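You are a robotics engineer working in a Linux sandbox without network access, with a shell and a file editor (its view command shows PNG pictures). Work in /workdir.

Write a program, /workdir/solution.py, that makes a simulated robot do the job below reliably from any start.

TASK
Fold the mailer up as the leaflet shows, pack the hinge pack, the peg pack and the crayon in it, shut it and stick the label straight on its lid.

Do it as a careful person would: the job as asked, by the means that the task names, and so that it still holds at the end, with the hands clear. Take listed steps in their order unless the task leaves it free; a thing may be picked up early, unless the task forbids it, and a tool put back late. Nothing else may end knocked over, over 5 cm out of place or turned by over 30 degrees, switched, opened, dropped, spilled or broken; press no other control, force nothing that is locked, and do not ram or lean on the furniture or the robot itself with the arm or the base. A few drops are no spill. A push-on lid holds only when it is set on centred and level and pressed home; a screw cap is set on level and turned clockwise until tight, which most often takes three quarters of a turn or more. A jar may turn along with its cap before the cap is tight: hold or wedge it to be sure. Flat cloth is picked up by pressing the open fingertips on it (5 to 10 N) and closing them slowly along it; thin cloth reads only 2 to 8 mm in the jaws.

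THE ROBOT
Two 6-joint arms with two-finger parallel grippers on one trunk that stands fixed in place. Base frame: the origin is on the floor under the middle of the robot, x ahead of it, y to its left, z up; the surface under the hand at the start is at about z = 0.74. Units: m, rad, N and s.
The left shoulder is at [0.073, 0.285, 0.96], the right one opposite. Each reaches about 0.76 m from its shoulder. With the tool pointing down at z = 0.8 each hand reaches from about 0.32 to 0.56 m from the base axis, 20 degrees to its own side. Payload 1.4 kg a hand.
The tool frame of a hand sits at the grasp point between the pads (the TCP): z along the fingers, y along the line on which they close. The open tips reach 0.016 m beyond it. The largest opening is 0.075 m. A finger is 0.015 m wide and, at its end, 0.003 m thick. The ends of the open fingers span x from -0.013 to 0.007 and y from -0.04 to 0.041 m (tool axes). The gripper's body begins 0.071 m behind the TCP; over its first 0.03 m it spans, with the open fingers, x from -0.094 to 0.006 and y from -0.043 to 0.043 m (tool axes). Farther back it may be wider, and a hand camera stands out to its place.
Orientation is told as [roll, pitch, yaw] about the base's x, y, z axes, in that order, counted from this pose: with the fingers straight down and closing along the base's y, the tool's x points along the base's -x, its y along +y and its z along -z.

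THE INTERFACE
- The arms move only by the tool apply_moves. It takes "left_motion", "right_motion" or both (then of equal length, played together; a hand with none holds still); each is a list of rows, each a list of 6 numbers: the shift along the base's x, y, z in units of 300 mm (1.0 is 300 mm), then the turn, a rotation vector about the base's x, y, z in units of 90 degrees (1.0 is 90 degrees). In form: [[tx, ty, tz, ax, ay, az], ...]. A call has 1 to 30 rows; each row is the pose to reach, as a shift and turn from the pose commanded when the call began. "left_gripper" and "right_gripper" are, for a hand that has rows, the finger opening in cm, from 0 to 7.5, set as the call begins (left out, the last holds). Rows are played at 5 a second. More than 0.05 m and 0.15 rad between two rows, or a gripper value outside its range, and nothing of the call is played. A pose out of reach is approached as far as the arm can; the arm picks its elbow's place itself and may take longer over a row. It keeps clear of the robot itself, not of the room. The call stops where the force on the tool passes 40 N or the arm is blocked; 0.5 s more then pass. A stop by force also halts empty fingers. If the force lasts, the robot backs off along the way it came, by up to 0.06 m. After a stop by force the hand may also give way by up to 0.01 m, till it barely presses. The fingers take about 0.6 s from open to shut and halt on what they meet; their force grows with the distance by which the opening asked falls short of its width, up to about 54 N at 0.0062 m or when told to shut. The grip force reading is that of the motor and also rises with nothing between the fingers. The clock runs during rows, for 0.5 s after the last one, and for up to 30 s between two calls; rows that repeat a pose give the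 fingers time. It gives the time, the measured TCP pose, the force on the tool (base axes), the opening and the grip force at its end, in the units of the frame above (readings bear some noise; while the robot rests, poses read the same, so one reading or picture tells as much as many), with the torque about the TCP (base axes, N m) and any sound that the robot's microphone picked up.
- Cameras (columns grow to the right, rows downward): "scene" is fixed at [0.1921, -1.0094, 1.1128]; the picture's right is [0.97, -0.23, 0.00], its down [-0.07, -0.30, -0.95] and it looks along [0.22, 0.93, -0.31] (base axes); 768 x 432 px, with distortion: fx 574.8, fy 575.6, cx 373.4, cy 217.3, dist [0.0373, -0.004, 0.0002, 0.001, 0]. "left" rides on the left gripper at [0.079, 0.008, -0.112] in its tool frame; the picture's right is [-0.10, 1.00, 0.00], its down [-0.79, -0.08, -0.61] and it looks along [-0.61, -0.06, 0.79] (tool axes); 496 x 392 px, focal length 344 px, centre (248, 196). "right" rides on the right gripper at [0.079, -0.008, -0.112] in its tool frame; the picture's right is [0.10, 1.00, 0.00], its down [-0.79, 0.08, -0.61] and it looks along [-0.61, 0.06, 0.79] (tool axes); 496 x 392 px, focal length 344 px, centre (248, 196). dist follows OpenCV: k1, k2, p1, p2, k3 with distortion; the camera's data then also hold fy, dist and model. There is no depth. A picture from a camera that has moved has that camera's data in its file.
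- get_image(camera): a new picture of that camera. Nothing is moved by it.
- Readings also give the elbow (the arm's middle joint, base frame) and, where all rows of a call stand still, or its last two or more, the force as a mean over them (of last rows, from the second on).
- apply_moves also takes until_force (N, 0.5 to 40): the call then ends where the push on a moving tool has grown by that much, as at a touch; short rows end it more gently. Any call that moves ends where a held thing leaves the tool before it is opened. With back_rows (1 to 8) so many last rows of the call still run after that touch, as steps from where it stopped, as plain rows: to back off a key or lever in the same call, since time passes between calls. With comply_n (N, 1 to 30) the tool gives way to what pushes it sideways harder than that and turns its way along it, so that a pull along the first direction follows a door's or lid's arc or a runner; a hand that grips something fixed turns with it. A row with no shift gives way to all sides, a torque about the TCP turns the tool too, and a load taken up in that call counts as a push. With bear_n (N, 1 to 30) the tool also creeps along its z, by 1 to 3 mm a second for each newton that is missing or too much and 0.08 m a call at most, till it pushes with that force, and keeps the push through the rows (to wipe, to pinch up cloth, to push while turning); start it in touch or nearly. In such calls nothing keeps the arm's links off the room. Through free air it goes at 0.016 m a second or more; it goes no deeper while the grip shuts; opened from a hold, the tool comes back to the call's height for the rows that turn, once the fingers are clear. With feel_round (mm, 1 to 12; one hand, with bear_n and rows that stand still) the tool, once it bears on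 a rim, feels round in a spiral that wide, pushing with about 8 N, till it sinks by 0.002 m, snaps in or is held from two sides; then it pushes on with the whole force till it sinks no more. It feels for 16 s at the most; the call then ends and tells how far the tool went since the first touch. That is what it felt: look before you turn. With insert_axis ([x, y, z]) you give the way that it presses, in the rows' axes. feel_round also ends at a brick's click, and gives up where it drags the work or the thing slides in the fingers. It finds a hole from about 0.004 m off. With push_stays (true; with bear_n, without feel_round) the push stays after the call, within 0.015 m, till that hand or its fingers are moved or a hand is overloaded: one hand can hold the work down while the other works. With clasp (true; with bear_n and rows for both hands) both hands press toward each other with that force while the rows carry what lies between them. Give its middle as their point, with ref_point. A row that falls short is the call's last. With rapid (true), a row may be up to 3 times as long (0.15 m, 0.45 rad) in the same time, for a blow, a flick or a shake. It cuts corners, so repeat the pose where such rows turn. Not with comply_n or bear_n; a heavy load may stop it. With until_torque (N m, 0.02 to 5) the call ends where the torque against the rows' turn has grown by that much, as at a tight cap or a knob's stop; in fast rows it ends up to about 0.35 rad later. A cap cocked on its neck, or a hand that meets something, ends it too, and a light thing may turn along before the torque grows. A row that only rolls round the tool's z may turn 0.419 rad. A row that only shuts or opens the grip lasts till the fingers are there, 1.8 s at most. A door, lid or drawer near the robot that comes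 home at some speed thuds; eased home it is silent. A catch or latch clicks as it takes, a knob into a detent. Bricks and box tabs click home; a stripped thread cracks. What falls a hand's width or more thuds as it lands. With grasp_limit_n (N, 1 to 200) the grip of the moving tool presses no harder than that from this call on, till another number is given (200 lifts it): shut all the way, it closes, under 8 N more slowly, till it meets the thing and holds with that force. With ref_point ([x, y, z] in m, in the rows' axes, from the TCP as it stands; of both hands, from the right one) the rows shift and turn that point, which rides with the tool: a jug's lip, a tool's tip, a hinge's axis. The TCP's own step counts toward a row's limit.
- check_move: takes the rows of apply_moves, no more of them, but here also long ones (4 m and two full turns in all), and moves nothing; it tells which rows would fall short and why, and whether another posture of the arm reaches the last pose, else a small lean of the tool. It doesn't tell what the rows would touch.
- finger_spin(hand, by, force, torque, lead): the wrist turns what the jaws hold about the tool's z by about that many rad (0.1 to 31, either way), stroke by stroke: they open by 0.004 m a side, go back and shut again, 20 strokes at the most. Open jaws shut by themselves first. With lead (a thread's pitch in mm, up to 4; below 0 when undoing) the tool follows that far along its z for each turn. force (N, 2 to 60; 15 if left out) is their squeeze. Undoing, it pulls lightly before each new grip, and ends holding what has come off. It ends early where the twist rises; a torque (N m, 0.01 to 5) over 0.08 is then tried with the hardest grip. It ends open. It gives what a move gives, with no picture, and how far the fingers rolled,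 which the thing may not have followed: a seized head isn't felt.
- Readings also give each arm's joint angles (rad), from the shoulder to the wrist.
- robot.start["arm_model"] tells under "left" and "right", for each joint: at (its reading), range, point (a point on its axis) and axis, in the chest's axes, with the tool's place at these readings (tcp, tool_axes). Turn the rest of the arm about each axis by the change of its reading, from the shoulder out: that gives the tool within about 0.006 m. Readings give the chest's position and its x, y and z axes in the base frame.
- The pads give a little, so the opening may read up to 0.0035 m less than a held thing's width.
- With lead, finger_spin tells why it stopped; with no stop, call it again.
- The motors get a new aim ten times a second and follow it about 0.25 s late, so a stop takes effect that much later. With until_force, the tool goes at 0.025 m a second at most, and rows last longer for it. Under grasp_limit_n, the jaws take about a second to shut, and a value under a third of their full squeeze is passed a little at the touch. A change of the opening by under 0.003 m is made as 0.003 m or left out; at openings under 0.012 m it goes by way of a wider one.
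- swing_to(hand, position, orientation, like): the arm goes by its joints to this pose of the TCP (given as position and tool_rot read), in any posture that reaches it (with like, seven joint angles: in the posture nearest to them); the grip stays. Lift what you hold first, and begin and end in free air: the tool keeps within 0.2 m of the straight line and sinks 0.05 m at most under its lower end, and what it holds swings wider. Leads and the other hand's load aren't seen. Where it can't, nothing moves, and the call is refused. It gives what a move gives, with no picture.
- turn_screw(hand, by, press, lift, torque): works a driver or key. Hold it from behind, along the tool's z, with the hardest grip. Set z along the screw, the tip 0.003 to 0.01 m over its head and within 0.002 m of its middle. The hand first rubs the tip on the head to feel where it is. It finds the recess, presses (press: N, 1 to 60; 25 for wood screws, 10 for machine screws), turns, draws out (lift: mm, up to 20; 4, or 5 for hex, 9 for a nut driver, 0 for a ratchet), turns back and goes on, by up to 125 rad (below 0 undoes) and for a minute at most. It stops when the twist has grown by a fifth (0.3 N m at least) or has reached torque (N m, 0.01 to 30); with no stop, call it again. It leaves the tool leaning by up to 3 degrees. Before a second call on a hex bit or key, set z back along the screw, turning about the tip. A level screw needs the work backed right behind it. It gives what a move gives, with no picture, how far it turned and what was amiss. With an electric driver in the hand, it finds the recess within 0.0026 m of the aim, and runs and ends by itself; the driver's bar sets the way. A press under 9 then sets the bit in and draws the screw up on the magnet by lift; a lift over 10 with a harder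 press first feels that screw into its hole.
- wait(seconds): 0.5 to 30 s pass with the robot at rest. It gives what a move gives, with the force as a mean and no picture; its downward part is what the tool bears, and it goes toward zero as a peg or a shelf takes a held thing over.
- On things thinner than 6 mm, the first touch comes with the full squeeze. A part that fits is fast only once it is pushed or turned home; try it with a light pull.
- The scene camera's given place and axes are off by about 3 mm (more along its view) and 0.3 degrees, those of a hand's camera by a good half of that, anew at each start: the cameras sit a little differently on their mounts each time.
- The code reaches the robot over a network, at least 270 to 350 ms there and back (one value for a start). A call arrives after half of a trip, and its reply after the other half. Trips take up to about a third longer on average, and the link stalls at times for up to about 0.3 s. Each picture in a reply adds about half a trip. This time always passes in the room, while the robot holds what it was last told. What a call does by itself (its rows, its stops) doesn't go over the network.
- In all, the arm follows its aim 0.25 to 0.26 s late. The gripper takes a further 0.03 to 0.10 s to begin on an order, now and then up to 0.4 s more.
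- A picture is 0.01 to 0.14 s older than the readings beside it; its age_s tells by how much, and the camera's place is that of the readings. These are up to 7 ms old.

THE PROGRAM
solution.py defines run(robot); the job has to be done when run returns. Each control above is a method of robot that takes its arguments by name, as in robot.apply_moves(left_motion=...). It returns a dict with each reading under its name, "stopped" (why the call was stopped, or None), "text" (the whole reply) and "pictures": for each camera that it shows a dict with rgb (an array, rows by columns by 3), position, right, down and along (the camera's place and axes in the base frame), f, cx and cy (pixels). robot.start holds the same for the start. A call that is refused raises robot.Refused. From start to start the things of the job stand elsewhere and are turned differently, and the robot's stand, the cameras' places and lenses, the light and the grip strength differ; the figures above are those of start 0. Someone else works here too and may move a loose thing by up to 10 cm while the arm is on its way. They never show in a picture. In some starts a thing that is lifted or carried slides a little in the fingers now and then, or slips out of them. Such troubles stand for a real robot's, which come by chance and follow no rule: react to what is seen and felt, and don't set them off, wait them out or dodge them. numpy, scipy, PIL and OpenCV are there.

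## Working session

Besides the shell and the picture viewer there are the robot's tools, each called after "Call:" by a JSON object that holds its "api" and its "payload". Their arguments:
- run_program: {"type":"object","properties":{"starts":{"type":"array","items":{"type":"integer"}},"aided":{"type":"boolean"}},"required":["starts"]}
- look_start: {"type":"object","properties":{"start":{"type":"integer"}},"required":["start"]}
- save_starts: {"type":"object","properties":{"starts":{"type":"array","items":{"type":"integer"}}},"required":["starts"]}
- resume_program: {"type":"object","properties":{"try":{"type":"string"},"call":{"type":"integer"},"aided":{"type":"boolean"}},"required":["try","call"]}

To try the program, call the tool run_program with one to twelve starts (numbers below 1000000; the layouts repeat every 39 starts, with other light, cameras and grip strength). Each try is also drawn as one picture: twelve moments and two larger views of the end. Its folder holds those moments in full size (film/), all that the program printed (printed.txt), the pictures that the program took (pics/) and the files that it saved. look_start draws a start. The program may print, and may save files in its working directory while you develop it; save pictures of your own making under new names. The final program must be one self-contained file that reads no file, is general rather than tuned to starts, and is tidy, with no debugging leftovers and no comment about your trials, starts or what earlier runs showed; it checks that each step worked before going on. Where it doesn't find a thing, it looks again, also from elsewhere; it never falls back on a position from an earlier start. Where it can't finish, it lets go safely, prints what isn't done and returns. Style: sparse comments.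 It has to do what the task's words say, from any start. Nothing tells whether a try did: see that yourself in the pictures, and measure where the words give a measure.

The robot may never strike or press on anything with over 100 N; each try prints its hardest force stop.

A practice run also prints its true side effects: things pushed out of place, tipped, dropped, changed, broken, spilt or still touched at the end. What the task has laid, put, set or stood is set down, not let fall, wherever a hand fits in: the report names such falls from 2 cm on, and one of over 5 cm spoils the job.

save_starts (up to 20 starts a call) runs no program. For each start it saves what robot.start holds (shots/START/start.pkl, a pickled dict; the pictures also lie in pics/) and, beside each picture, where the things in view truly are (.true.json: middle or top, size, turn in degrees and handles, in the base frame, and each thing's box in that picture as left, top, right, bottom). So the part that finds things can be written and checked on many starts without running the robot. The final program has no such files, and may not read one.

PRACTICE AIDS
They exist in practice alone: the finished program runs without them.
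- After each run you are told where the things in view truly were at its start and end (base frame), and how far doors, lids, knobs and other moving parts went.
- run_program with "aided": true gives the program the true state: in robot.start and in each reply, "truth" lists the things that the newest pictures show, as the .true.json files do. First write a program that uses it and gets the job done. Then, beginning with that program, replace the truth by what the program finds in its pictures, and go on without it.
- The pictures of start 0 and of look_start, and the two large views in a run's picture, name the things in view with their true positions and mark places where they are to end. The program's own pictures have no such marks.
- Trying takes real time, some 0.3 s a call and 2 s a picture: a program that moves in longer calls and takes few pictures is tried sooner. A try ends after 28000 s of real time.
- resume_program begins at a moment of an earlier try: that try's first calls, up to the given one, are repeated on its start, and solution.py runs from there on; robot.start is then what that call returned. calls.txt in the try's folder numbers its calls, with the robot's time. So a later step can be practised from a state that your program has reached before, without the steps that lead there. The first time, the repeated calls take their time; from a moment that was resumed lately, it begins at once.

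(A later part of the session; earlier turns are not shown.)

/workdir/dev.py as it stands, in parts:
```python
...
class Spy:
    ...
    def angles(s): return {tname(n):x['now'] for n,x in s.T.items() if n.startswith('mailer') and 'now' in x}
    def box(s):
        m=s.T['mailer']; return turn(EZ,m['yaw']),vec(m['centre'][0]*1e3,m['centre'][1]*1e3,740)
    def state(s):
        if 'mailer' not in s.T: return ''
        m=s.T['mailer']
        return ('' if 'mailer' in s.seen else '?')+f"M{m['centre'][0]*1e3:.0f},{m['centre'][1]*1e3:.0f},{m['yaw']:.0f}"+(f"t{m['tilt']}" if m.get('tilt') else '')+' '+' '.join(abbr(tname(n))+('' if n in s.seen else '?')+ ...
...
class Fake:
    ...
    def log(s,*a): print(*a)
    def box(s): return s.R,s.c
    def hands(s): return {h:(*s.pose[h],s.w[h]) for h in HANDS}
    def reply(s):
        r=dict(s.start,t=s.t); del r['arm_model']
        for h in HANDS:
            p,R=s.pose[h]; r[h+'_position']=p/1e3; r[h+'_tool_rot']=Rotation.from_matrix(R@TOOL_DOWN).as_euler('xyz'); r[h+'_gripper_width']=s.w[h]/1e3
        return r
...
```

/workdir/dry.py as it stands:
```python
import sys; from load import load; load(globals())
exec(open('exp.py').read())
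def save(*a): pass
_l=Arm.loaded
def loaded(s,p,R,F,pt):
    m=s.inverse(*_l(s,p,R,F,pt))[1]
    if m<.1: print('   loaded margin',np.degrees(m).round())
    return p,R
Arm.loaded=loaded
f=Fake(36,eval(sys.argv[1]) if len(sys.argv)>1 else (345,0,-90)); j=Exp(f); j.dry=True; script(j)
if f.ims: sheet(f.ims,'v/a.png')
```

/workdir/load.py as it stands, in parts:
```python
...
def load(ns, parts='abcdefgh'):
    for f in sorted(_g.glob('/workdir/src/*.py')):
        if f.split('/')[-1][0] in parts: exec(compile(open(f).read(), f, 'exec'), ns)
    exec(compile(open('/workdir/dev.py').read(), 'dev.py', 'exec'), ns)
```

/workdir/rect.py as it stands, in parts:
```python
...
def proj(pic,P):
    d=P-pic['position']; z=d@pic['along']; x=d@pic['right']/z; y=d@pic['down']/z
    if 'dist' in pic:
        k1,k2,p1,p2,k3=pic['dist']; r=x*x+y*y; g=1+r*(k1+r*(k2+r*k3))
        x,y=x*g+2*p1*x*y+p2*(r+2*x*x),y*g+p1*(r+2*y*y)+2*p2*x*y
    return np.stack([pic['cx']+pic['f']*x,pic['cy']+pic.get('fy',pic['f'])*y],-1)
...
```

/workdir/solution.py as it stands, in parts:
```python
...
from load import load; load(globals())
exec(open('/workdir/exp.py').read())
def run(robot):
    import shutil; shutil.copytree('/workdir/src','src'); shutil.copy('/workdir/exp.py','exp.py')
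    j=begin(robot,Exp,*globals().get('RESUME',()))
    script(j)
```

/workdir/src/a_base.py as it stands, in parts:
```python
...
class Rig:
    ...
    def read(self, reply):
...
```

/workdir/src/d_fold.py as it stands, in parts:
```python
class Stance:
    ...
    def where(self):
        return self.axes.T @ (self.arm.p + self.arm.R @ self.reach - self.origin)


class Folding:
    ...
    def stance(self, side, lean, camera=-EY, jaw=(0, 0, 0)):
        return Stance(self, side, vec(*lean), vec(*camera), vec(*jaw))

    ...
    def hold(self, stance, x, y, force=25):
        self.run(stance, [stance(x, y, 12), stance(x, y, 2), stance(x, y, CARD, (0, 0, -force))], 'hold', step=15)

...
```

```bash
cd /workdir && cat > exp.py <<'EOF'
class Exp(Folding):
    def sync(s):
        s.R,s.t=s.rig.robot.box()
def script(j):
    j.sync(); spy=j.rig.robot
    out=open('res.txt','w')
    def both(S,f,tag,**k):
        j.go(tag,**{S[s].hand:f(S[s]) for s in(-1,1)},**k)
    for name,edge,y,L,N,tilt,back in (('back ear',144,78,49,13,10,0),('front ear',144,-78,49,10,10,0),('inner',219.5,0,56.4,13,10,0),('wing',135.5,176,48.5,13,10,-.35)):
        j.sync()
        S={s:j.stance(s,(sin(tilt),back,cos(tilt)),jaw=(20,0,0)) for s in(-1,1)}
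        both(S,lambda P:[P(edge+12,y,70)],'over',grip={'left':40,'right':40})
        both(S,lambda P:[P(edge+12,y,14),P(edge+12,y,-8)],'land',step=15,rest=1)
        z0={P:P.where()[2] for P in S.values()}
        both(S,lambda P:[P(edge,y,z0[P],(-N,0,-5))],'press',step=8,rest=1)
        w0={P:P.where() for P in S.values()}
        print(name,N,tilt,*w0.values(),file=out)
        for a in (0,5,10,15,20,28,36,45):
            both(S,lambda P:[P(edge-L*(1-cos(a)),y,z0[P]+L*sin(a),-N*vec(cos(a),0,sin(a))+2*vec(-sin(a),0,cos(a)))],f'lift{a}',step=5)
            A=spy.angles()
            print('  ',a,*[f"{P.where()-w0[P]} F{P.axes.T@P.arm.force} {[round(A[k,s]) for k in ((name,) if name!='inner' else('outer','top','inner'))]}" for s,P in S.items()],file=out,flush=True)
        both(S,lambda P:[P(edge+15,y,40),P(edge+15,y,70)],'back',step=20)
        print('  set',spy.state(),file=out,flush=True)
_m=Rig.move
def move(s,*a,**k):
    if not _m(s,*a,**k): raise SystemExit('fell short')
    return True
Rig.move=move
EOF
sed -i 's/def box(s): return s.R,s.c/def box(s): return s.R,s.c\n    def state(s): return ""/' dev.py
python - <<'EOF'
import re
s=open('/workdir/exp.py').read()
s=s.replace("A=spy.angles()","A=spy.angles() if callable(spy.angles) else __import__('collections').defaultdict(int)")
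open('/workdir/exp.py','w').write(s)
EOF
python dry.py "(348,11,-83)" | grep -v lift | cut -c1-200; python dry.py "(401,-25,-102)" | grep -v lift | cut -c1-200
```

```text
1 over t2 l:21 r:16 
2 land t4 l:44 r:33 
3 press t6 l:54 r:43 
12 back t16 l:41 r:31 
13 over t18 l:42 r:37 l.cam/platform=5
14 land t20 l:37 r:49 l.boom/platform=13 l.cam/platform=0
15 press t22 l:38 r:49 l.boom/platform=14 l.cam/platform=0
24 back t32 l:39 r:50 l.boom/platform=12 l.cam/platform=0
25 over t34 l:45 r:42 l.cam/platform=11
26 land t36 l:48 r:45 
27 press t38 l:49 r:57 
36 back t48 l:50 r:42 
37 over t50 l:51 r:43 
38 land t52 l:60 r:49 
39 press t54 l:70 r:59 
48 back t64 l:57 r:47 
1 over t2 l:-57 r:16 
2 land t4 l:-57 r:39 
3 press t6 l:18 r:49 
   loaded margin -57.0
12 back t16 l:-57 r:37 
13 over t18 l:22 r:42 
14 land t20 l:45 r:45 
15 press t22 l:57 r:46 
24 back t32 l:42 r:47 
25 over t34 l:30 r:48 
26 land t36 l:33 r:51 
27 press t38 l:43 r:57 
36 back t48 l:30 r:48 
37 over t50 l:-57 r:49 
38 land t52 l:-57 r:55 
   loaded margin -57.0
39 press t54 l:-57 r:64 
   loaded margin -57.0
   loaded margin -57.0
   loaded margin -57.0
   loaded margin -57.0
   loaded margin -57.0
   loaded margin -57.0
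   loaded margin -57.0
   loaded margin -57.0
48 back t64 l:-57 r:52 
```

```bash
cd /workdir && sed -i "s/('front ear',144,-78,49,10,10,0)/('front ear',144,-78,49,10,10,.3)/" exp.py && python dry.py "(348,11,-83)" | grep -v lift | cut -c1-200 | sed -n 5,8p
```

```text
13 over t18 l:40 r:31 
14 land t20 l:43 r:34 l.fin+/table=4 r.fin-/table=4
15 press t22 l:54 r:45 l.fin+/table=4 r.fin-/table=4
24 back t32 l:40 r:31 
```

Call:
{"api": "run_program", "payload": {"starts": [36], "aided": true}}

```text
start 36: the program ran to its end; ended at 77 s after 48 calls; force stops 0; side effects: none; picture: runs/019_start36/film.png
truly, at the start (base frame, m): mailer middle [0.348, 0.011, 0.741], turned -83.0 degrees; hinge pack middle [0.46, 0.251, 0.75], turned -120.0 degrees; mailer inside top [0.352, 0.012, 0.743], turned -83.0 degrees; peg pack middle [0.359, 0.314, 0.749], turned 60.0 degrees; crayon middle [0.468, -0.382, 0.749], turned -22.0 degrees; label middle [0.588, -0.335, 0.815], turned -99.0 degrees; mailer left outer wall middle [0.332, 0.138, 0.741], turned to -0.0 degrees (shut 90.0, open 0.0); mailer left wall top middle [0.328, 0.17, 0.741], turned to 0.0 degrees (shut 90.0, open 0.0); mailer left front ear middle [0.252, 0.119, 0.741], turned to -0.0 degrees (shut 90.0, open 0.0); mailer left inner wall middle [0.324, 0.202, 0.741], turned to 0.0 degrees (shut 90.0, open 0.0); mailer left back ear middle [0.414, 0.139, 0.741], turned to 0.0 degrees (shut 90.0, open 0.0); mailer front wall middle [0.266, 0.001, 0.741], turned to -0.0 degrees (shut 90.0, open 0.0); mailer right front ear middle [0.281, -0.116, 0.741], turned to -0.0 degrees (shut 90.0, open 0.0); mailer right wall top middle [0.367, -0.147, 0.741], turned to 0.0 degrees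 (shut 90.0, open 0.0); mailer right outer wall middle [0.363, -0.115, 0.741], turned to -0.0 degrees (shut 90.0, open 0.0); mailer right inner wall middle [0.371, -0.179, 0.741], turned to 0.0 degrees (shut 90.0, open 0.0)
truly, at the end (base frame, m): mailer middle [0.327, 0.016, 0.742], turned -83.0 degrees; hinge pack middle [0.46, 0.251, 0.75], turned -120.0 degrees; mailer inside top [0.331, 0.016, 0.743], turned -83.0 degrees; peg pack middle [0.359, 0.314, 0.749], turned 60.0 degrees; crayon middle [0.468, -0.382, 0.749], turned -22.0 degrees; mailer left lid wing middle [0.479, 0.142, 0.742], turned to 1.2 degrees (shut 90.0, open 0.0); mailer right lid wing middle [0.504, -0.073, 0.742], turned to 0.6 degrees (shut 90.0, open 0.0); mailer left back ear middle [0.395, 0.143, 0.745], turned to 8.2 degrees (shut 90.0, open 0.0); mailer right back ear middle [0.422, -0.093, 0.742], turned to 1.7 degrees (shut 90.0, open 0.0); mailer lid middle [0.491, 0.035, 0.742], turned to 0.3 degrees (shut 90.0, open 0.0); mailer tuck flap middle [0.568, 0.044, 0.742], turned to -0.0 degrees (shut 90.0, open 0.0); mailer back wall middle [0.41, 0.025, 0.741], turned to 0.1 degrees (shut 90.0, open 0.0); mailer left outer wall middle [0.313, 0.142, 0.742], turned to 0.0 degrees (shut 90.0, open 0.0); mailer left wall top middle [0.309, 0.175, 0.742], turned to -0.1 degrees (shut 90.0, open 0.0); mailer right outer wall middle [0.342, -0.111, 0.742], turned to 0.0 degrees (shut 90.0, open 0.0); mailer right wall top middle [0.346, -0.143, 0.742], turned to 0.0 degrees (shut 90.0, open 0.0)
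truly, parts that move: mailer left outer wall turns from 90 (shut) to 0 (open) degrees: -0 at the start, -0 to 2.5 on the way, 0 at the end; mailer left wall top turns from 90 (shut) to 0 (open) degrees: 0 at the start, -0.1 to 14.6 on the way, -0.1 at the end; mailer left front ear turns from 90 (shut) to 0 (open) degrees: -0 at the start, -0.2 to 35.9 on the way, 15.8 at the end; mailer left inner wall turns from 90 (shut) to 0 (open) degrees: 0 at the start, 0 to 16.8 on the way, 2.6 at the end; mailer left back ear turns from 90 (shut) to 0 (open) degrees: 0 at the start, 0 to 25.6 on the way, 8.2 at the end; mailer front wall turns from 90 (shut) to 0 (open) degrees: -0 at the start, -0.6 to -0 on the way, 0 at the end; mailer right front ear turns from 90 (shut) to 0 (open) degrees: -0 at the start, -0.4 to 29.2 on the way, 9.3 at the end; mailer right wall top turns from 90 (shut) to 0 (open) degrees: 0 at the start, 0 to 13 on the way, 0 at the end
```

```bash
cd /workdir && cat runs/019*/res.txt | cut -c1-200; ./lg 019 | grep -E "land|press" | cut -c1-200
```

```text
back ear 13 10 [137.7  78.3   0.8] [138.   78.8   1.1]
   0 [ 1.  -3.2  3.4] F[10.9  0.2 -0.1] [3] [-1.3 -3.5  1.7] F[11.1 -0.1 -0.5] [1]
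   5 [ 0.6 -2.3  6. ] F[ 9.8 -0.   0.2] [6] [-0.9 -3.7  2.1] F[10.5  1.  -0.6] [1]
   10 [ 0.3 -3.3  7.3] F[ 9.9 -0.4  1. ] [8] [-0.7 -5.   2.7] F[10.9 -0.3  0.1] [2]
   15 [ 0.3 -3.4  8.8] F[ 9.6 -0.3  0.1] [10] [-0.9 -4.5  4.9] F[10.4  1.2 -0.8] [4]
   20 [-0.4 -4.2 12.2] F[9.4 1.9 0.5] [13] [-1.4 -5.2  8.8] F[ 9.2  3.6 -0.3] [9]
   28 [-0.9 -4.3 15.1] F[9.8 2.  2.6] [17] [-1.4 -6.8  8.8] F[11.3 -2.6  1.2] [10]
   36 [-2.1 -4.7 19.9] F[10.3 -0.8  1.2] [23] [-1.9 -7.8  9.5] F[ 9.8 -0.1  0.5] [10]
   45 [-2.7 -4.3 22.2] F[8.4 3.  1.9] [26] [-2.4 -8.2 13.2] F[ 9.  -0.9  1.8] [15]
  set M339,15,-83 beL=8
front ear 10 10 [137.2 -76.4  -0.2] [141.7 -75.2   4.3]
   0 [ 1.3 -2.6  2.9] F[ 6.9 -0.9 -0.4] [0] [-1.2 -3.8  1.7] F[ 7.5 -1.4 -0.7] [0]
   5 [ 1.5 -2.   6.1] F[ 6.5  2.5 -1.1] [1] [-1.5 -4.9  4. ] F[ 7.4  0.8 -0.7] [0]
   10 [ 1.8 -2.3  7.9] F[ 8.5  0.5 -0.4] [1] [-1.6 -5.1  7. ] F[ 8.2  0.2 -1. ] [0]
   15 [ 2.6 -1.1 10.5] F[ 7.6 -0.6  0. ] [2] [-2.2 -3.3  9.7] F[ 7.2  0.7 -0.3] [1]
   20 [ 2.4  0.  13.8] F[ 7.4 -0.1 -0.6] [2] [-2.1 -3.8 11.2] F[ 7.4 -0.2 -0.9] [1]
   28 [-1.1  0.3 18.5] F[7.  0.8 0.2] [21] [-3.4 -3.7 15.3] F[ 7.5 -0.6  0.8] [18]
   36 [-3.1  1.1 24.2] F[ 6.6 -0.3  2.2] [29] [-5.7 -3.4 21.1] F[ 6.9 -1.5  1.6] [24]
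   45 [-5.6  1.2 29.6] F[ 7.1 -0.1  2. ] [36] [-8.  -3.6 24.6] F[ 7.1 -0.5  2.3] [29]
  set M349,6,-82 feL=16 beL=8 feR=9
inner 13 10 [219.   2.   0.] [207.7  -2.    0.2]
   0 [-0.5 -0.6  0.9] F[ 8.7 -0.5 -0.5] [0, 0, 0] [-0.  -1.9  0.8] F[ 8.9 -2.2 -0.1] [0, 0, 0]
   5 [-1.  -1.3  3.4] F[ 9.6 -0.4 -0.5] [2, 0, 0] [ 0.9 -1.8  4.2] F[ 9.2  0.4 -0.3] [2, 0, 0]
   10 [-1.5 -1.4  7.1] F[9.5 0.8 0.3] [2, 1, 1] [ 1.  -2.   7.6] F[ 9.2  0.9 -0.8] [2, 1, 1]
   15 [-2.2 -1.7 11.5] F[10.1  0.2  1.2] [2, 4, 4] [ 1.  -2.9  9.8] F[8.8 0.9 0.5] [2, 2, 2]
   20 [-3.2 -1.9 16.6] F[8.3 1.2 0.3] [0, 8, 8] [ 0.7 -2.3 13.3] F[9.3 0.9 0.7] [2, 4, 4]
   28 [-4.5 -2.  20.8] F[9.1 0.2 1.5] [0, 10, 10] [-0.9 -2.7 18.7] F[9.  0.5 0.4] [0, 9, 9]
   36 [-6.8 -2.2 25.9] F[8.6 0.9 2. ] [0, 13, 13] [-1.7 -2.6 22. ] F[ 8.9 -0.4  0.9] [0, 10, 11]
   45 [-9.4 -2.9 31.1] F[ 9.1 -0.6  2.9] [0, 15, 17] [-3.8 -2.9 26.8] F[9.  0.6 2.1] [0, 13, 13]
  set M345,10,-82 feL=16 iL=3 beL=8 feR=9
wing 13 10 [121.8 171.6   0.3] [133.2 176.7   1.1]
   0 [ 3.7 -1.8  2.8] F[10.   0.2 -0.3] [0] [-4.   0.4  4.6] F[11.8 -0.9 -1.3] [0]
   5 [ 5.3 -3.7  2.3] F[10.9 -2.8  0. ] [0] [-5.2 -0.4  4.7] F[10.3  0.5 -0.9] [0]
   10 [ 6.1 -5.7  2.8] F[ 9.9  0.1 -1.1] [0] [-6.2 -2.9  5. ] F[10.2  2.8 -0.9] [0]
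   15 [  8.5 -10.5   2.8] F[ 9.5 -0.9 -0.7] [0] [-8.1 -7.6  4. ] F[11.7  1.1  0.2] [0]
   20 [  8.4 -13.1   3.4] F[ 9.6 -1.5 -0.8] [0] [ -7.9 -11.1   3.2] F[ 8.6  0.2 -0.1] [0]
   28 [ 10.2 -17.6   3.9] F[10.6 -0.5 -0.9] [0] [ -9.2 -17.2   2.8] F[10.6 -3.2  0.3] [0]
   36 [ 10.3 -21.3   4.7] F[10.6 -0.5  0. ] [0] [ -8.8 -20.7   3.3] F[10.8 -0.8  1.4] [0]
   45 [ 10.1 -26.7   5.8] F[ 9.7  0.7 -0.3] [2] [ -8.3 -26.3   2.3] F[ 8.7 -0.   0.5] [1]
  set M327,16,-83 feL?=16 iL?=3 beL=8 feR?=9
2 land t4 L(-136,80,3) d(0,2,8) F(-1,-1,7) g40 R(136,81,4) d(-0,3,8) F(0,-0,6) g40  M348,11,-83 
3 press t7 L(-118,78,4) d(-51,-3,-7) F(-11,-1,4) g41 R(118,79,5) d(56,7,0) F(11,2,6) g41  M347,10,-83 
14 land t24 L(-137,-77,3) d(-1,1,8) F(-2,1,6) g40 R(137,-76,7) d(1,2,12) F(0,1,9) g40  M339,15,-83 beL?=8
15 press t26 L(-118,-76,4) d(-33,-20,-2) F(-7,-1,3) g41 R(122,-75,8) d(34,-11,2) F(8,-0,4) g41  M345,14,-82 beL=8
26 land t41 L(-209,3,3) d(2,3,7) F(0,-1,8) g40 R(210,0,3) d(-2,0,8) F(0,0,7) g40  M349,6,-82 feL=16 beL=8 feR=9
27 press t44 L(-199,2,3) d(-46,-9,-8) F(-10,2,7) g41 R(188,-2,4) d(38,3,0) F(9,-0,6) g41  M348,11,-82 feL=16 beL=8 feR=9
38 land t59 L(-126,177,3) d(1,1,8) F(-1,-1,5) g40 R(128,180,5) d(0,4,9) F(0,-1,4) g40  M345,10,-82 feL?=16 iL?=3 beL=8 feR?=9
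39 press t63 L(-102,171,4) d(-53,9,-6) F(-9,-1,3) g41 R(113,177,4) d(73,26,4) F(13,-0,4) g41  M343,6,-83 feL?=16 iL?=3 beL=8 feR?=9
```

```bash
cd /workdir
cat > exp.py <<'EOF'
class Exp(Folding):
    def sync(s):
        s.R,s.t=s.rig.robot.box()
def script(j):
    j.sync(); spy=j.rig.robot
    out=open('res.txt','w')
    def ang(k): return spy.angles()[k] if callable(spy.angles) else 0
    H=j.stance(-1,(.6,.1,1)); j.run(H,H(40,30,80),grip=0); j.hold(H,40,30,30)
    # thumb trick
    def P(t,w): return j.stance(1,(0.05,-sin(t),cos(t)),EX,(0,w/2,0))   # reference: inner finger
    x=45
    for lim in (12,20):
        j.sync()
        A=P(-2.5,75)
        j.run(A,[A(x,-45.5,50)],'over',grip=75,grasp_limit_n=200)
        j.run(A,[A(x,-45.5,12),A(x,-45.5,2)],'land',step=15)
        p,R=A(x,-45.5,3); j.run(A,[A.arm.loaded(p,R,vec(0,0,-25),p+R@TIP)],'press',step=10,rest=1)
        def rep(tag):
            print(tag,A.where(),'F',A.axes.T@A.arm.force,'T',A.axes.T@np.array(j.rig.reply['right_wrist_torque'])*10,'w%.1f'%A.arm.width,'g',j.rig.reply['right_grasp_force'],'tilt%.1f'%np.degrees(np.arcsin((A.axes.T@A.arm.R[:,2])[1])),'a%.1f'%ang('front'),file=out,flush=True)
        rep('press')
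        p,R=A(x,-45.5,3); j.run(A,[A.arm.loaded(p,R,vec(0,0,-30),p+R@TIP+j.R@vec(0,20,0))],'squeeze',step=10,rest=5,grip=58,grasp_limit_n=lim)
        rep('squeeze')
        w=A.arm.width if A.arm.width>58 else 66
        for t in (-6,-10,-15,-20,-27,-35):
            A=P(t,w)
            j.run(A,[A(x,-45.5,3,(0,0,-28))],f'tilt{t}',spin=3)
            rep(t)
            if A.arm.width<57: break
        j.run(A,[A(x,-45.5,4),A(x,-45.5,60)],'off',grip=75,step=15,grasp_limit_n=200); rep('off')
        if ang('front')>8: break
    # drag test
    D=j.stance(1,(0.1,0,1))
    j.run(D,[D(135,30,70)],'over',grip=0)
    j.run(D,[D(135,30,10),D(135,30,3),D(135,30,3,(0,0,-10))],'down',step=15)
    for f in (3,6,9,12,15):
        j.run(D,[D(135,30,3,(f,0,-10))],'drag',step=5,rest=1); print('drag',f,D.where(),D.axes.T@D.arm.force,spy.state(),file=out,flush=True)
        if D.where()[0]>165: break
_m=Rig.move
def move(s,*a,**k):
    if not _m(s,*a,**k): raise SystemExit('fell short')
    return True
Rig.move=move
EOF
python dry.py "(401,-25,-102)" | cut -c1-200
```

```text
1  t2 l:20 
2 hold t4 l:25 
3 over t7 r:14 
4 land t9 r:46 
5 press t10 r:52 
6 squeeze t12 r:52 
7 tilt-6 t13 r:48 
8 tilt-10 t15 r:44 
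9 tilt-15 t16 r:38 
10 tilt-20 t17 r:33 
11 tilt-27 t19 r:24 l.body/r.body=16
12 tilt-35 t20 r:13 l.body/r.body=1 l.fin-/r.body=16 l.body/r.wrist=13 l.motor/r.wrist=18
13 off t22 r:4 l.fin-/r.body=16 l.body/r.body=2 l.body/r.wrist=14 l.motor/r.wrist=18
14 over t24 r:13 
15 land t25 r:46 
16 press t27 r:52 
17 squeeze t29 r:52 
18 tilt-6 t30 r:48 
19 tilt-10 t31 r:44 
20 tilt-15 t32 r:38 
21 tilt-20 t34 r:33 
22 tilt-27 t35 r:24 l.body/r.body=16
23 tilt-35 t37 r:13 l.body/r.body=1 l.fin-/r.body=16 l.body/r.wrist=13 l.motor/r.wrist=18
24 off t38 r:4 l.fin-/r.body=16 l.body/r.body=2 l.body/r.wrist=14 l.motor/r.wrist=18
25 over t42 r:8 
26 down t44 r:44 
27 drag t45 r:53 
28 drag t46 r:53 
29 drag t47 r:53 
30 drag t49 r:53 
31 drag t50 r:53 
```

```bash
cd /workdir && sed -i 's/for t in (-6,-10,-15,-20,-27,-35)/for t in (-6,-10,-14,-18,-23,-28)/; s/H(40,30,80)/H(60,25,80)/; s/j.hold(H,40,30,30)/j.hold(H,60,25,30)/; s/A(x,-45.5,60)/A(x,-45.5,40)/' exp.py && python dry.py "(401,-25,-102)" | cut -c1-200 | sed -n 10,14p
```

```text
10 tilt-18 t17 r:35 
11 tilt-23 t18 r:29 
12 tilt-28 t19 r:22 
13 off t21 r:17 
14 over t23 r:24 
```

Call:
{"api": "run_program", "payload": {"starts": [25], "aided": true}}

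```text
start 25: the program ran to its end; ended at 39 s after 20 calls; force stops 0; side effects: sp box is still touched; sp box right side is still touched; picture: runs/020_start25/film.png
truly, at the start (base frame, m): mailer middle [0.401, -0.025, 0.741], turned -102.0 degrees; hinge pack middle [0.4, 0.317, 0.75], turned -66.0 degrees; mailer inside top [0.405, -0.026, 0.743], turned -102.0 degrees; peg pack middle [0.509, 0.283, 0.749], turned 38.0 degrees; crayon middle [0.332, -0.349, 0.749], turned -53.0 degrees; label middle [0.552, -0.335, 0.815], turned -100.0 degrees; mailer right wall top middle [0.368, -0.182, 0.741], turned to 0.0 degrees (shut 90.0, open 0.0); mailer right inner wall middle [0.361, -0.213, 0.741], turned to 0.0 degrees (shut 90.0, open 0.0); mailer left front ear middle [0.346, 0.108, 0.741], turned to -0.0 degrees (shut 90.0, open 0.0); mailer right outer wall middle [0.375, -0.15, 0.741], turned to -0.0 degrees (shut 90.0, open 0.0); mailer right back ear middle [0.456, -0.158, 0.741], turned to 0.0 degrees (shut 90.0, open 0.0); mailer right front ear middle [0.297, -0.124, 0.741], turned to -0.0 degrees (shut 90.0, open 0.0); mailer left outer wall middle [0.428, 0.099, 0.741], turned to -0.0 degrees (shut 90.0, open 0.0); mailer left wall top middle [0.435, 0.131, 0.741], turned to 0.0 degrees (shut 90.0, open 0.0); mailer front wall middle [0.32, -0.008, 0.741], turned to 0.0 degrees (shut 90.0, open 0.0); mailer left inner wall middle [0.441, 0.162, 0.741], turned to 0.0 degrees (shut 90.0, open 0.0)
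truly, at the end (base frame, m): mailer middle [0.401, -0.026, 0.741], turned -102.0 degrees; hinge pack middle [0.4, 0.317, 0.75], turned -66.0 degrees; mailer inside top [0.405, -0.026, 0.743], turned -102.0 degrees; peg pack middle [0.509, 0.283, 0.749], turned 38.0 degrees; crayon middle [0.332, -0.349, 0.749], turned -53.0 degrees; label middle [0.552, -0.335, 0.815], turned -100.0 degrees; mailer right wall top middle [0.368, -0.182, 0.741], turned to 0.2 degrees (shut 90.0, open 0.0); mailer right outer wall middle [0.375, -0.15, 0.741], turned to -0.0 degrees (shut 90.0, open 0.0); mailer right inner wall middle [0.361, -0.213, 0.742], turned to 0.0 degrees (shut 90.0, open 0.0); mailer right back ear middle [0.456, -0.159, 0.742], turned to 0.1 degrees (shut 90.0, open 0.0); mailer left outer wall middle [0.428, 0.099, 0.742], turned to 0.4 degrees (shut 90.0, open 0.0); mailer left back ear middle [0.506, 0.073, 0.742], turned to 0.0 degrees (shut 90.0, open 0.0); mailer back wall middle [0.483, -0.043, 0.742], turned to 0.0 degrees (shut 90.0, open 0.0); mailer left wall top middle [0.435, 0.131, 0.742], turned to -0.0 degrees (shut 90.0, open 0.0); mailer right front ear middle [0.297, -0.125, 0.746], turned to 0.0 degrees (shut 90.0, open 0.0); mailer left front ear middle [0.346, 0.107, 0.746], turned to 0.0 degrees (shut 90.0, open 0.0)
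truly, parts that move: mailer right wall top turns from 90 (shut) to 0 (open) degrees: 0 at the start, 0 to 0.2 on the way, 0.2 at the end; mailer right inner wall turns from 90 (shut) to 0 (open) degrees: 0 at the start, 0 to 0 on the way, 0 at the end; mailer left front ear turns from 90 (shut) to 0 (open) degrees: -0 at the start, -0 to -0 on the way, 0 at the end; mailer right outer wall turns from 90 (shut) to 0 (open) degrees: -0 at the start, -0 to 0.2 on the way, -0 at the end; mailer right back ear turns from 90 (shut) to 0 (open) degrees: 0 at the start, 0 to 0.1 on the way, 0.1 at the end; mailer right front ear turns from 90 (shut) to 0 (open) degrees: -0 at the start, -0 to -0 on the way, 0 at the end; mailer left outer wall turns from 90 (shut) to 0 (open) degrees: -0 at the start, -0 to 0.4 on the way, 0.4 at the end; mailer left wall top turns from 90 (shut) to 0 (open) degrees: 0 at the start, 0 to 0 on the way, -0 at the end
```

```bash
cd /workdir && cat runs/020*/res.txt | cut -c1-200
```

```text
press [ 48.9 -45.4  -0.8] F [ 0.5 -4.4 22. ] T [8.2 0.4 0.5] w74.6 g 0.0 tilt-1.9 a0.0
squeeze [ 51.3 -44.8  -2. ] F [ 0.3  1.8 27.1] T [ 3.8 -0.5  0.2] w66.3 g 7.5 tilt-1.7 a0.2
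-6 [ 49.5 -47.   -0.7] F [ 0.  -3.5 26.3] T [10.1 -0.1  0.2] w62.4 g 13.2 tilt-4.9 a4.0
-10 [ 49.  -47.    0.5] F [ 0.  -3.4 26.6] T [10.8 -0.3 -0.2] w62.1 g 11.8 tilt-8.8 a8.3
-14 [ 48.4 -47.1   1.4] F [-0.8 -3.5 27.2] T [11.1 -0.1 -0.3] w61.9 g 10.8 tilt-13.1 a13.1
-18 [ 47.5 -47.1   2.3] F [-0.3 -1.2 28. ] T [11.1  0.  -0.3] w61.6 g 9.1 tilt-17.3 a17.6
-23 [ 47.  -47.8   2.9] F [-0.7 -1.5 28.5] T [ 9.6 -0.5 -0.3] w59.0 g 10.8 tilt-23.2 a23.5
-28 [ 46.2 -47.2   4.1] F [-0.4 -1.4 27.8] T [ 9.1 -0.7  0. ] w58.8 g 9.1 tilt-28.0 a28.6
off [ 43.9 -49.3  35.9] F [-0.6 -0.7  0.2] T [ 0.   0.3 -0.5] w74.9 g 0.0 tilt-28.8 a8.4
drag 3 [136.8  28.9   2.3] [-2.3 -0.9 10.7] M401,-26,-102 F?=8
drag 6 [138.   28.4   2.4] [-4.9 -0.   9.7] M401,-26,-102 F?=8
drag 9 [140.4  27.9   2.5] [-4.8 -0.9  8.7] M401,-26,-102 F?=8
drag 12 [141.4  28.4   2.3] [-9.9  0.  10.9] M401,-26,-102 F?=8
drag 15 [150.8  27.9   2.3] [-8.8  0.5 13.5] M401,-26,-102 F?=8
```

```bash
cd /workdir
cat rect.py mont.py | head -60; python - <<'EOF'
import pickle,numpy as np,json
for s in range(0,39,1):
    S=pickle.load(open(f'/workdir/shots/{s}/start.pkl','rb'))
    p=S['pictures']['scene']
    d=json.load(open(f'/workdir/shots/{s}/pics/000_scene.true.json')); d=d if isinstance(d,list) else d['things']
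    m=[t for t in d if t['name']=='mailer']
    print(s,np.round(p['position'],2),np.round(p['along'],2),p['rgb'].shape[:2],round(p['f']),np.round(S['arm_model']['left']['point'][0],3),np.round(S['chest position'],3),m and (m[0]['centre'][:2],m[0]['yaw']))
EOF
```

```text
import numpy as np, cv2, pickle, sys
def proj(pic,P):
    d=P-pic['position']; z=d@pic['along']; x=d@pic['right']/z; y=d@pic['down']/z
    if 'dist' in pic:
        k1,k2,p1,p2,k3=pic['dist']; r=x*x+y*y; g=1+r*(k1+r*(k2+r*k3))
        x,y=x*g+2*p1*x*y+p2*(r+2*x*x),y*g+p1*(r+2*y*y)+2*p2*x*y
    return np.stack([pic['cx']+pic['f']*x,pic['cy']+pic.get('fy',pic['f'])*y],-1)
def rect(pic,c,yaw,x0,x1,y0,y1,s,z=.743):
    X,Y=np.meshgrid(np.arange(x0,x1,1/s),np.arange(y1,y0,-1/s)); a=np.radians(yaw)
    P=np.stack([c[0]+(X*np.cos(a)-Y*np.sin(a))/1e3,c[1]+(X*np.sin(a)+Y*np.cos(a))/1e3,X*0+z],-1)
    uv=proj(pic,P).astype(np.float32)
    return cv2.remap(pic['rgb'][...,::-1].copy(),uv[...,0]-.5,uv[...,1]-.5,cv2.INTER_CUBIC)
def grid(im,x0,x1,y0,y1,s,step=20):
    for x in range(int(np.ceil(x0/step))*step,x1,step):
        u=int((x-x0)*s); cv2.putText(im,str(x),(u-10,10),0,.35,(255,255,255),1)
        for y in range(int(np.ceil(y0/step))*step,y1,step):
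            v=int((y1-y)*s); cv2.circle(im,(u,v),1,(255,0,0),-1)
    for y in range(int(np.ceil(y0/step))*step,y1,step): cv2.putText(im,str(y),(0,int((y1-y)*s)+4),0,.35,(255,255,255),1)
    return im
import sys, cv2, numpy as np
# mont.py out cols scale files...
out=sys.argv[1]; cols=int(sys.argv[2]); s=float(sys.argv[3]); ims=[]
for f in sys.argv[4:]:
    roi=None
    if ':' in f: f,r=f.split(':'); roi=list(map(int,r.split(',')))
    im=cv2.imread(f)
    if roi: im=im[roi[1]:roi[3],roi[0]:roi[2]]
    im=cv2.resize(im,None,fx=s,fy=s,interpolation=cv2.INTER_CUBIC if s>1 else cv2.INTER_AREA)
    cv2.putText(im,f.split('/')[-1][:-4],(4,14),0,.5,(0,255,255),1); ims.append(im)
H=max(i.shape[0] for i in ims); W=max(i.shape[1] for i in ims)
ims=[cv2.copyMakeBorder(i,0,H-i.shape[0],0,W-i.shape[1],0) for i in ims]
while len(ims)%cols: ims.append(np.zeros((H,W,3),np.uint8))
cv2.imwrite(out,np.vstack([np.hstack(ims[i:i+cols]) for i in range(0,len(ims),cols)]))
0 [ 0.19 -1.01  1.11] [ 0.22  0.92 -0.31] (432, 768) 575 [ 0.06   0.3   -0.041] [ 0.   -0.    0.96] ([0.314, -0.171], -84.0)
1 [0.09 0.76 1.08] [ 0.39 -0.88 -0.28] (432, 768) 582 [ 0.06   0.3   -0.041] [-0.    0.    0.96] ([0.302, -0.048], -85.0)
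2 [0.18 0.81 1.09] [ 0.27 -0.92 -0.3 ] (432, 768) 544 [ 0.06   0.3   -0.041] [ 0.   -0.    0.96] ([0.389, -0.03], -104.0)
3 [-0.08 -1.17  1.21] [ 0.44  0.85 -0.3 ] (432, 768) 582 [ 0.06   0.3   -0.041] [0.   0.   0.96] ([0.41, -0.007], -70.0)
4 [0.33 0.71 1.29] [ 0.12 -0.86 -0.5 ] (432, 768) 467 [ 0.06   0.3   -0.041] [0.   0.   0.96] ([0.458, -0.137], -71.0)
5 [0.08 0.84 1.2 ] [ 0.28 -0.85 -0.44] (432, 768) 582 [ 0.06   0.3   -0.041] [-0.    0.    0.96] ([0.423, 0.102], 120.0)
6 [0.03 0.74 1.17] [ 0.36 -0.85 -0.4 ] (432, 768) 582 [ 0.06   0.3   -0.041] [-0.    0.    0.96] ([0.494, -0.043], 102.0)
7 [ 0.09 -0.89  1.27] [ 0.35  0.8  -0.49] (432, 768) 582 [ 0.06   0.3   -0.041] [-0.   -0.    0.96] ([0.403, -0.098], -94.0)
8 [ 0.11 -0.3   1.83] [ 0.1   0.19 -0.98] (432, 768) 473 [ 0.06   0.3   -0.041] [ 0.   -0.    0.96] ([0.268, -0.084], -79.0)
9 [-0.38  0.92  1.24] [ 0.59 -0.76 -0.27] (432, 768) 582 [ 0.06   0.3   -0.041] [ 0.   -0.    0.96] ([0.452, -0.064], -105.0)
10 [0.06 0.73 1.06] [ 0.33 -0.91 -0.26] (432, 768) 582 [ 0.06   0.3   -0.041] [-0.   -0.    0.96] ([0.446, -0.082], -23.0)
11 [0.36 0.75 1.13] [ 0.13 -0.95 -0.3 ] (432, 768) 582 [ 0.06   0.3   -0.041] [ 0.   -0.    0.96] ([0.441, -0.125], 151.0)
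12 [0.49 0.9  1.24] [-0.03 -0.9  -0.44] (432, 768) 490 [ 0.06   0.3   -0.041] [0.   0.   0.96] ([0.475, -0.043], -88.0)
13 [ 0.15 -0.8   1.1 ] [ 0.32  0.9  -0.29] (432, 768) 569 [ 0.06   0.3   -0.041] [-0.   -0.    0.96] ([0.29, -0.029], -107.0)
14 [ 0.02 -1.09  1.29] [ 0.33  0.87 -0.36] (432, 768) 582 [ 0.06   0.3   -0.041] [ 0.   -0.    0.96] ([0.353, 0.061], -127.0)
15 [0.37 0.82 1.11] [-0.13 -0.94 -0.32] (432, 768) 582 [ 0.06   0.3   -0.041] [-0.    0.    0.96] ([0.321, -0.134], -56.0)
16 [ 0.11 -0.84  1.14] [ 0.38  0.87 -0.31] (432, 768) 582 [ 0.06   0.3   -0.041] [-0.   -0.    0.96] ([0.315, -0.03], -87.0)
17 [ 0.26 -0.91  1.17] [ 0.13  0.92 -0.36] (432, 768) 582 [ 0.06   0.3   -0.041] [-0.    0.    0.96] ([0.446, 0.004], -105.0)
18 [ 0.04 -0.97  1.13] [ 0.38  0.88 -0.29] (432, 768) 582 [ 0.06   0.3   -0.041] [ 0.   -0.    0.96] ([0.384, -0.123], 99.0)
19 [-0.08 -1.09  1.23] [ 0.44  0.85 -0.28] (432, 768) 582 [ 0.06   0.3   -0.041] [-0.    0.    0.96] ([0.455, 0.13], -68.0)
20 [0.26 0.94 1.12] [ 0.25 -0.92 -0.29] (432, 768) 582 [ 0.06   0.3   -0.041] [0.   0.   0.96] ([0.469, 0.026], -39.0)
21 [0.46 0.93 1.11] [-0.12 -0.95 -0.3 ] (432, 768) 582 [ 0.06   0.3   -0.041] [-0.   -0.    0.96] ([0.427, -0.021], -28.0)
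22 [-0.04  0.86  1.24] [ 0.43 -0.78 -0.45] (432, 768) 480 [ 0.06   0.3   -0.041] [-0.   -0.    0.96] ([0.446, 0.049], -29.0)
23 [ 0.14 -1.19  1.35] [ 0.24  0.9  -0.38] (432, 768) 582 [ 0.06   0.3   -0.041] [0.   0.   0.96] ([0.405, -0.021], -126.0)
24 [ 0.12 -1.    1.19] [ 0.21  0.89 -0.41] (432, 768) 582 [ 0.06   0.3   -0.041] [-0.   -0.    0.96] ([0.466, -0.034], 67.0)
25 [ 0.17 -0.9   1.14] [ 0.25  0.91 -0.33] (432, 768) 582 [ 0.06   0.3   -0.041] [-0.    0.    0.96] ([0.401, -0.025], -102.0)
26 [ 0.26 -1.45  1.25] [ 0.15  0.93 -0.34] (432, 768) 582 [ 0.06   0.3   -0.041] [-0.   -0.    0.96] ([0.429, -0.195], -60.0)
27 [ 0.01 -0.9   1.15] [ 0.38  0.85 -0.36] (432, 768) 557 [ 0.06   0.3   -0.041] [-0.    0.    0.96] ([0.308, -0.116], -84.0)
28 [-0.11  1.04  1.38] [ 0.4  -0.82 -0.42] (432, 768) 582 [ 0.06   0.3   -0.041] [-0.    0.    0.96] ([0.334, -0.019], -103.0)
29 [ 0.04 -0.88  1.05] [ 0.34  0.92 -0.19] (432, 768) 582 [ 0.06   0.3   -0.041] [0.   0.   0.96] ([0.456, -0.049], -20.0)
30 [ 0.1  -0.85  1.26] [ 0.38  0.81 -0.45] (432, 768) 576 [ 0.06   0.3   -0.041] [-0.    0.    0.96] ([0.426, -0.105], -79.0)
31 [0.25 1.65 1.48] [ 0.04 -0.93 -0.36] (432, 768) 582 [ 0.06   0.3   -0.041] [-0.    0.    0.96] ([0.362, 0.093], -90.0)
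32 [0.3  0.77 1.07] [ 0.17 -0.95 -0.26] (432, 768) 567 [ 0.06   0.3   -0.041] [0.   0.   0.96] ([0.382, -0.127], -78.0)
33 [ 0.2  -1.31  1.15] [ 0.07  0.97 -0.23] (432, 768) 582 [ 0.06   0.3   -0.041] [0.   0.   0.96] ([0.28, -0.041], -72.0)
34 [0.31 0.95 1.07] [ 0.13 -0.96 -0.24] (432, 768) 582 [ 0.06   0.3   -0.041] [0.   0.   0.96] ([0.481, 0.019], -180.0)
35 [0.3  0.84 1.12] [ 0.24 -0.91 -0.34] (432, 768) 582 [ 0.06   0.3   -0.041] [0.   0.   0.96] ([0.42, 0.058], -78.0)
36 [0.23 0.82 1.07] [ 0.2  -0.94 -0.27] (432, 768) 552 [ 0.06   0.3   -0.041] [ 0.   -0.    0.96] ([0.348, 0.011], -83.0)
37 [0.05 0.79 1.19] [ 0.36 -0.85 -0.38] (432, 768) 521 [ 0.06   0.3   -0.041] [-0.   -0.    0.96] ([0.334, -0.018], -73.0)
38 [0.11 1.21 1.1 ] [ 0.28 -0.94 -0.18] (432, 768) 582 [ 0.06   0.3   -0.041] [-0.    0.    0.96] ([0.465, -0.038], -94.0)
```

```bash
cd /workdir && python - <<'EOF'
import pickle,numpy as np,cv2
from rect import proj
ims=[]
for s in (0,8,13,33,1,25):
    S=pickle.load(open(f'/workdir/shots/{s}/start.pkl','rb')); p=S['pictures']['scene']
    p={k:(np.array(v) if isinstance(v,list) else v) for k,v in p.items()}
    im=p['rgb'][...,::-1].copy()
    for x,z,c in ((.16,.92,(0,0,255)),(.16,.87,(0,255,255)),(.12,.92,(0,255,0)),(.12,.87,(255,128,0))):
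        P=np.array([[x,y,z] for y in np.linspace(-.45,.45,19)]); uv=proj(p,P)
        for u in uv: cv2.circle(im,tuple(int(v) for v in u),1,c,-1)
    cv2.putText(im,str(s),(4,14),0,.5,(0,255,255),1); ims.append(im)
cv2.imwrite('v/a.png',np.vstack([np.hstack(ims[i:i+2]) for i in (0,2,4)]))
EOF
```

```text
(no output)
```

View /workdir/v/a.png

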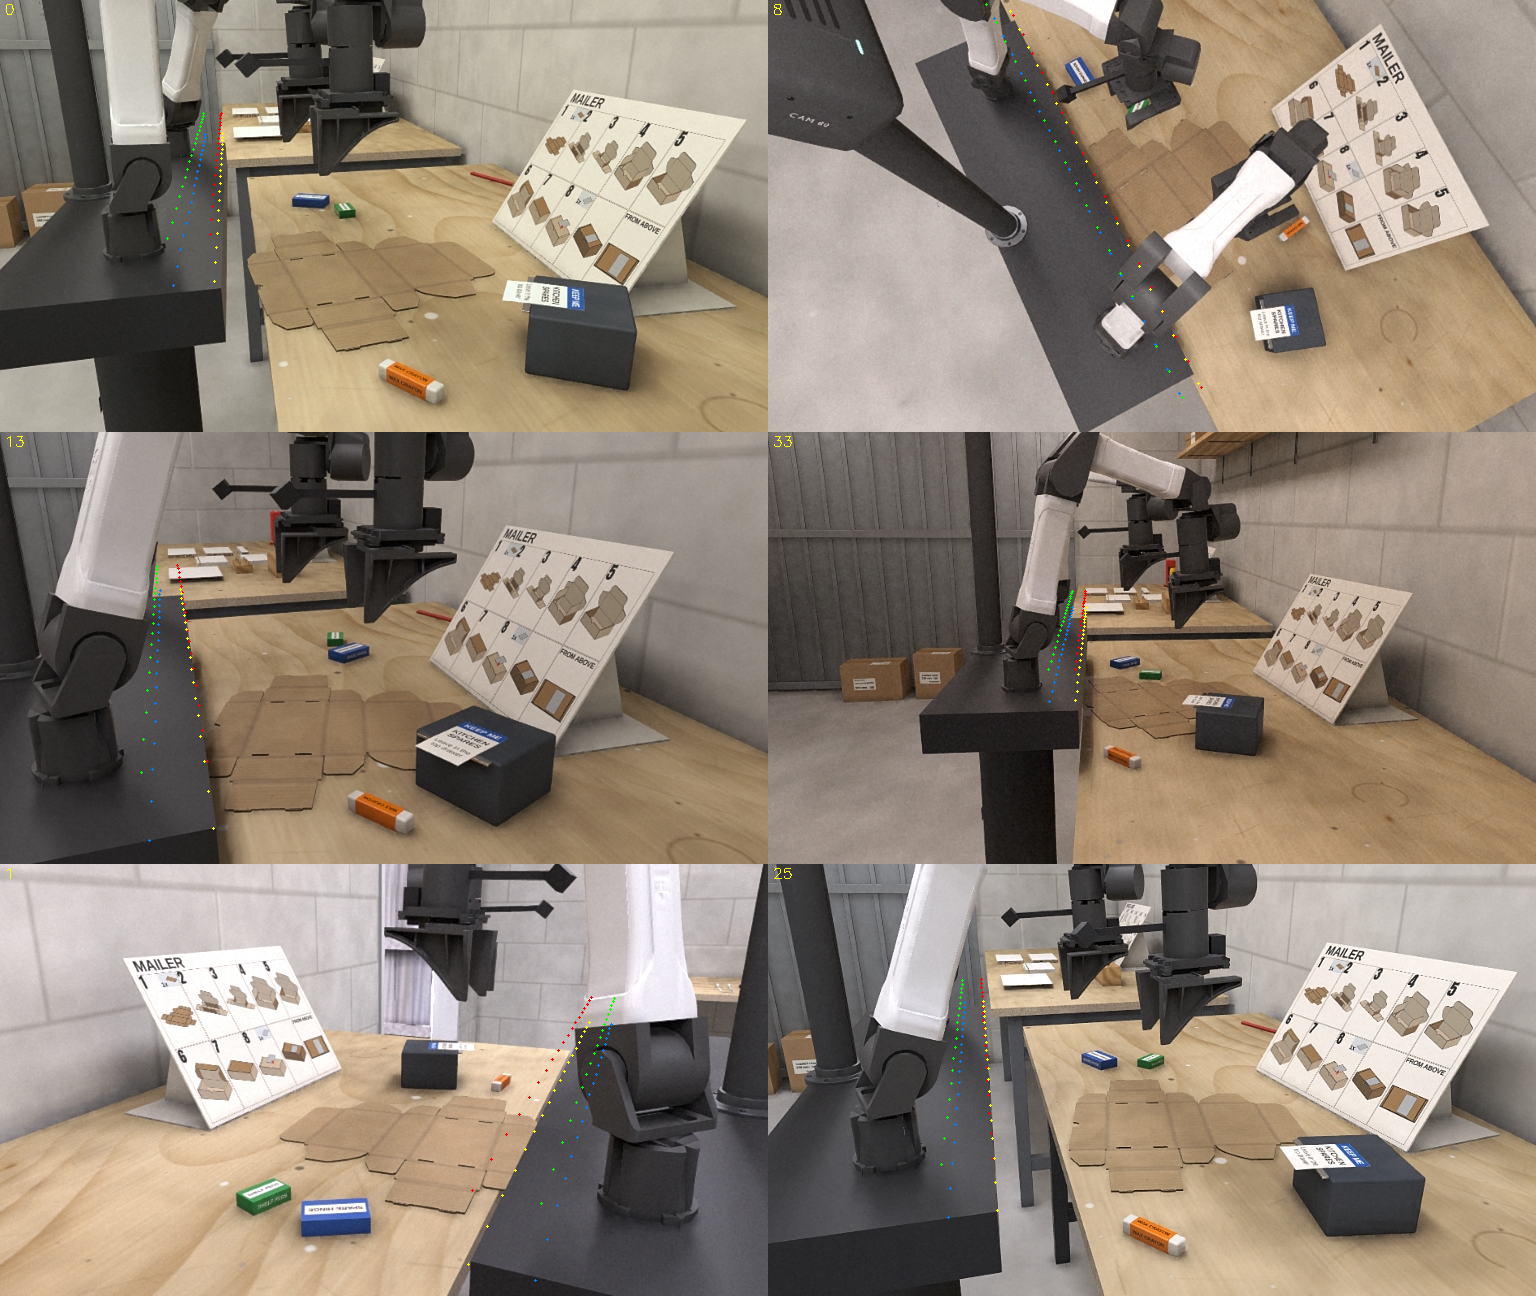

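```bash
cd /workdir && python - <<'EOF'
import pickle,numpy as np,cv2
from rect import proj
from scipy.optimize import least_squares
def pic(s):
    p=pickle.load(open(f'/workdir/shots/{s}/start.pkl','rb'))['pictures']['scene']
    return {k:(np.array(v) if isinstance(v,list) else v) for k,v in p.items()}
for name,obs in (('top',{0:(224,288),25:(229,346),33:(310,280),13:(217,397)}),('bot',{0:(224,341),25:(231,408),33:(311,318)})):
    P={s:pic(s) for s in obs}
    r=least_squares(lambda X:np.concatenate([proj(P[s],X)-obs[s] for s in obs]),[.16,-.45,.87]); print(name,r.x.round(3),r.fun.round(1))
EOF
```

```text
top [ 0.163 -0.396  0.836] [-3.2  1.8  4.2  1.6  1.3 -1.6 -1.8 -1.7]
bot [ 0.158 -0.394  0.767] [-2.4  2.3  2.8 -1.6 -1.4 -0.9]
```

```bash
cd /workdir && python - <<'EOF'
import pickle,numpy as np,cv2
from rect import proj
def pic(s):
    p=pickle.load(open(f'/workdir/shots/{s}/start.pkl','rb'))['pictures']['scene']
    return {k:(np.array(v) if isinstance(v,list) else v) for k,v in p.items()}
ims=[]
for s in (1,8,9,28,2,26):
    p=pic(s); im=p['rgb'][...,::-1].copy()
    for z,c in ((.84,(0,0,255)),(.775,(0,255,255))):
        P=np.array([[.16,y,z] for y in np.linspace(-.4,.4,17)]+[[x,y,z] for x in (.12,.08,.04,0) for y in(-.4,.4)]); uv=proj(p,P)
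        for u in uv: cv2.circle(im,tuple(int(v) for v in u),1,c,-1)
    cv2.putText(im,str(s),(4,14),0,.5,(0,255,255),1); ims.append(im)
cv2.imwrite('v/a.png',np.vstack([np.hstack(ims[i:i+2]) for i in (0,2,4)]))
EOF
```

```text
(no output)
```

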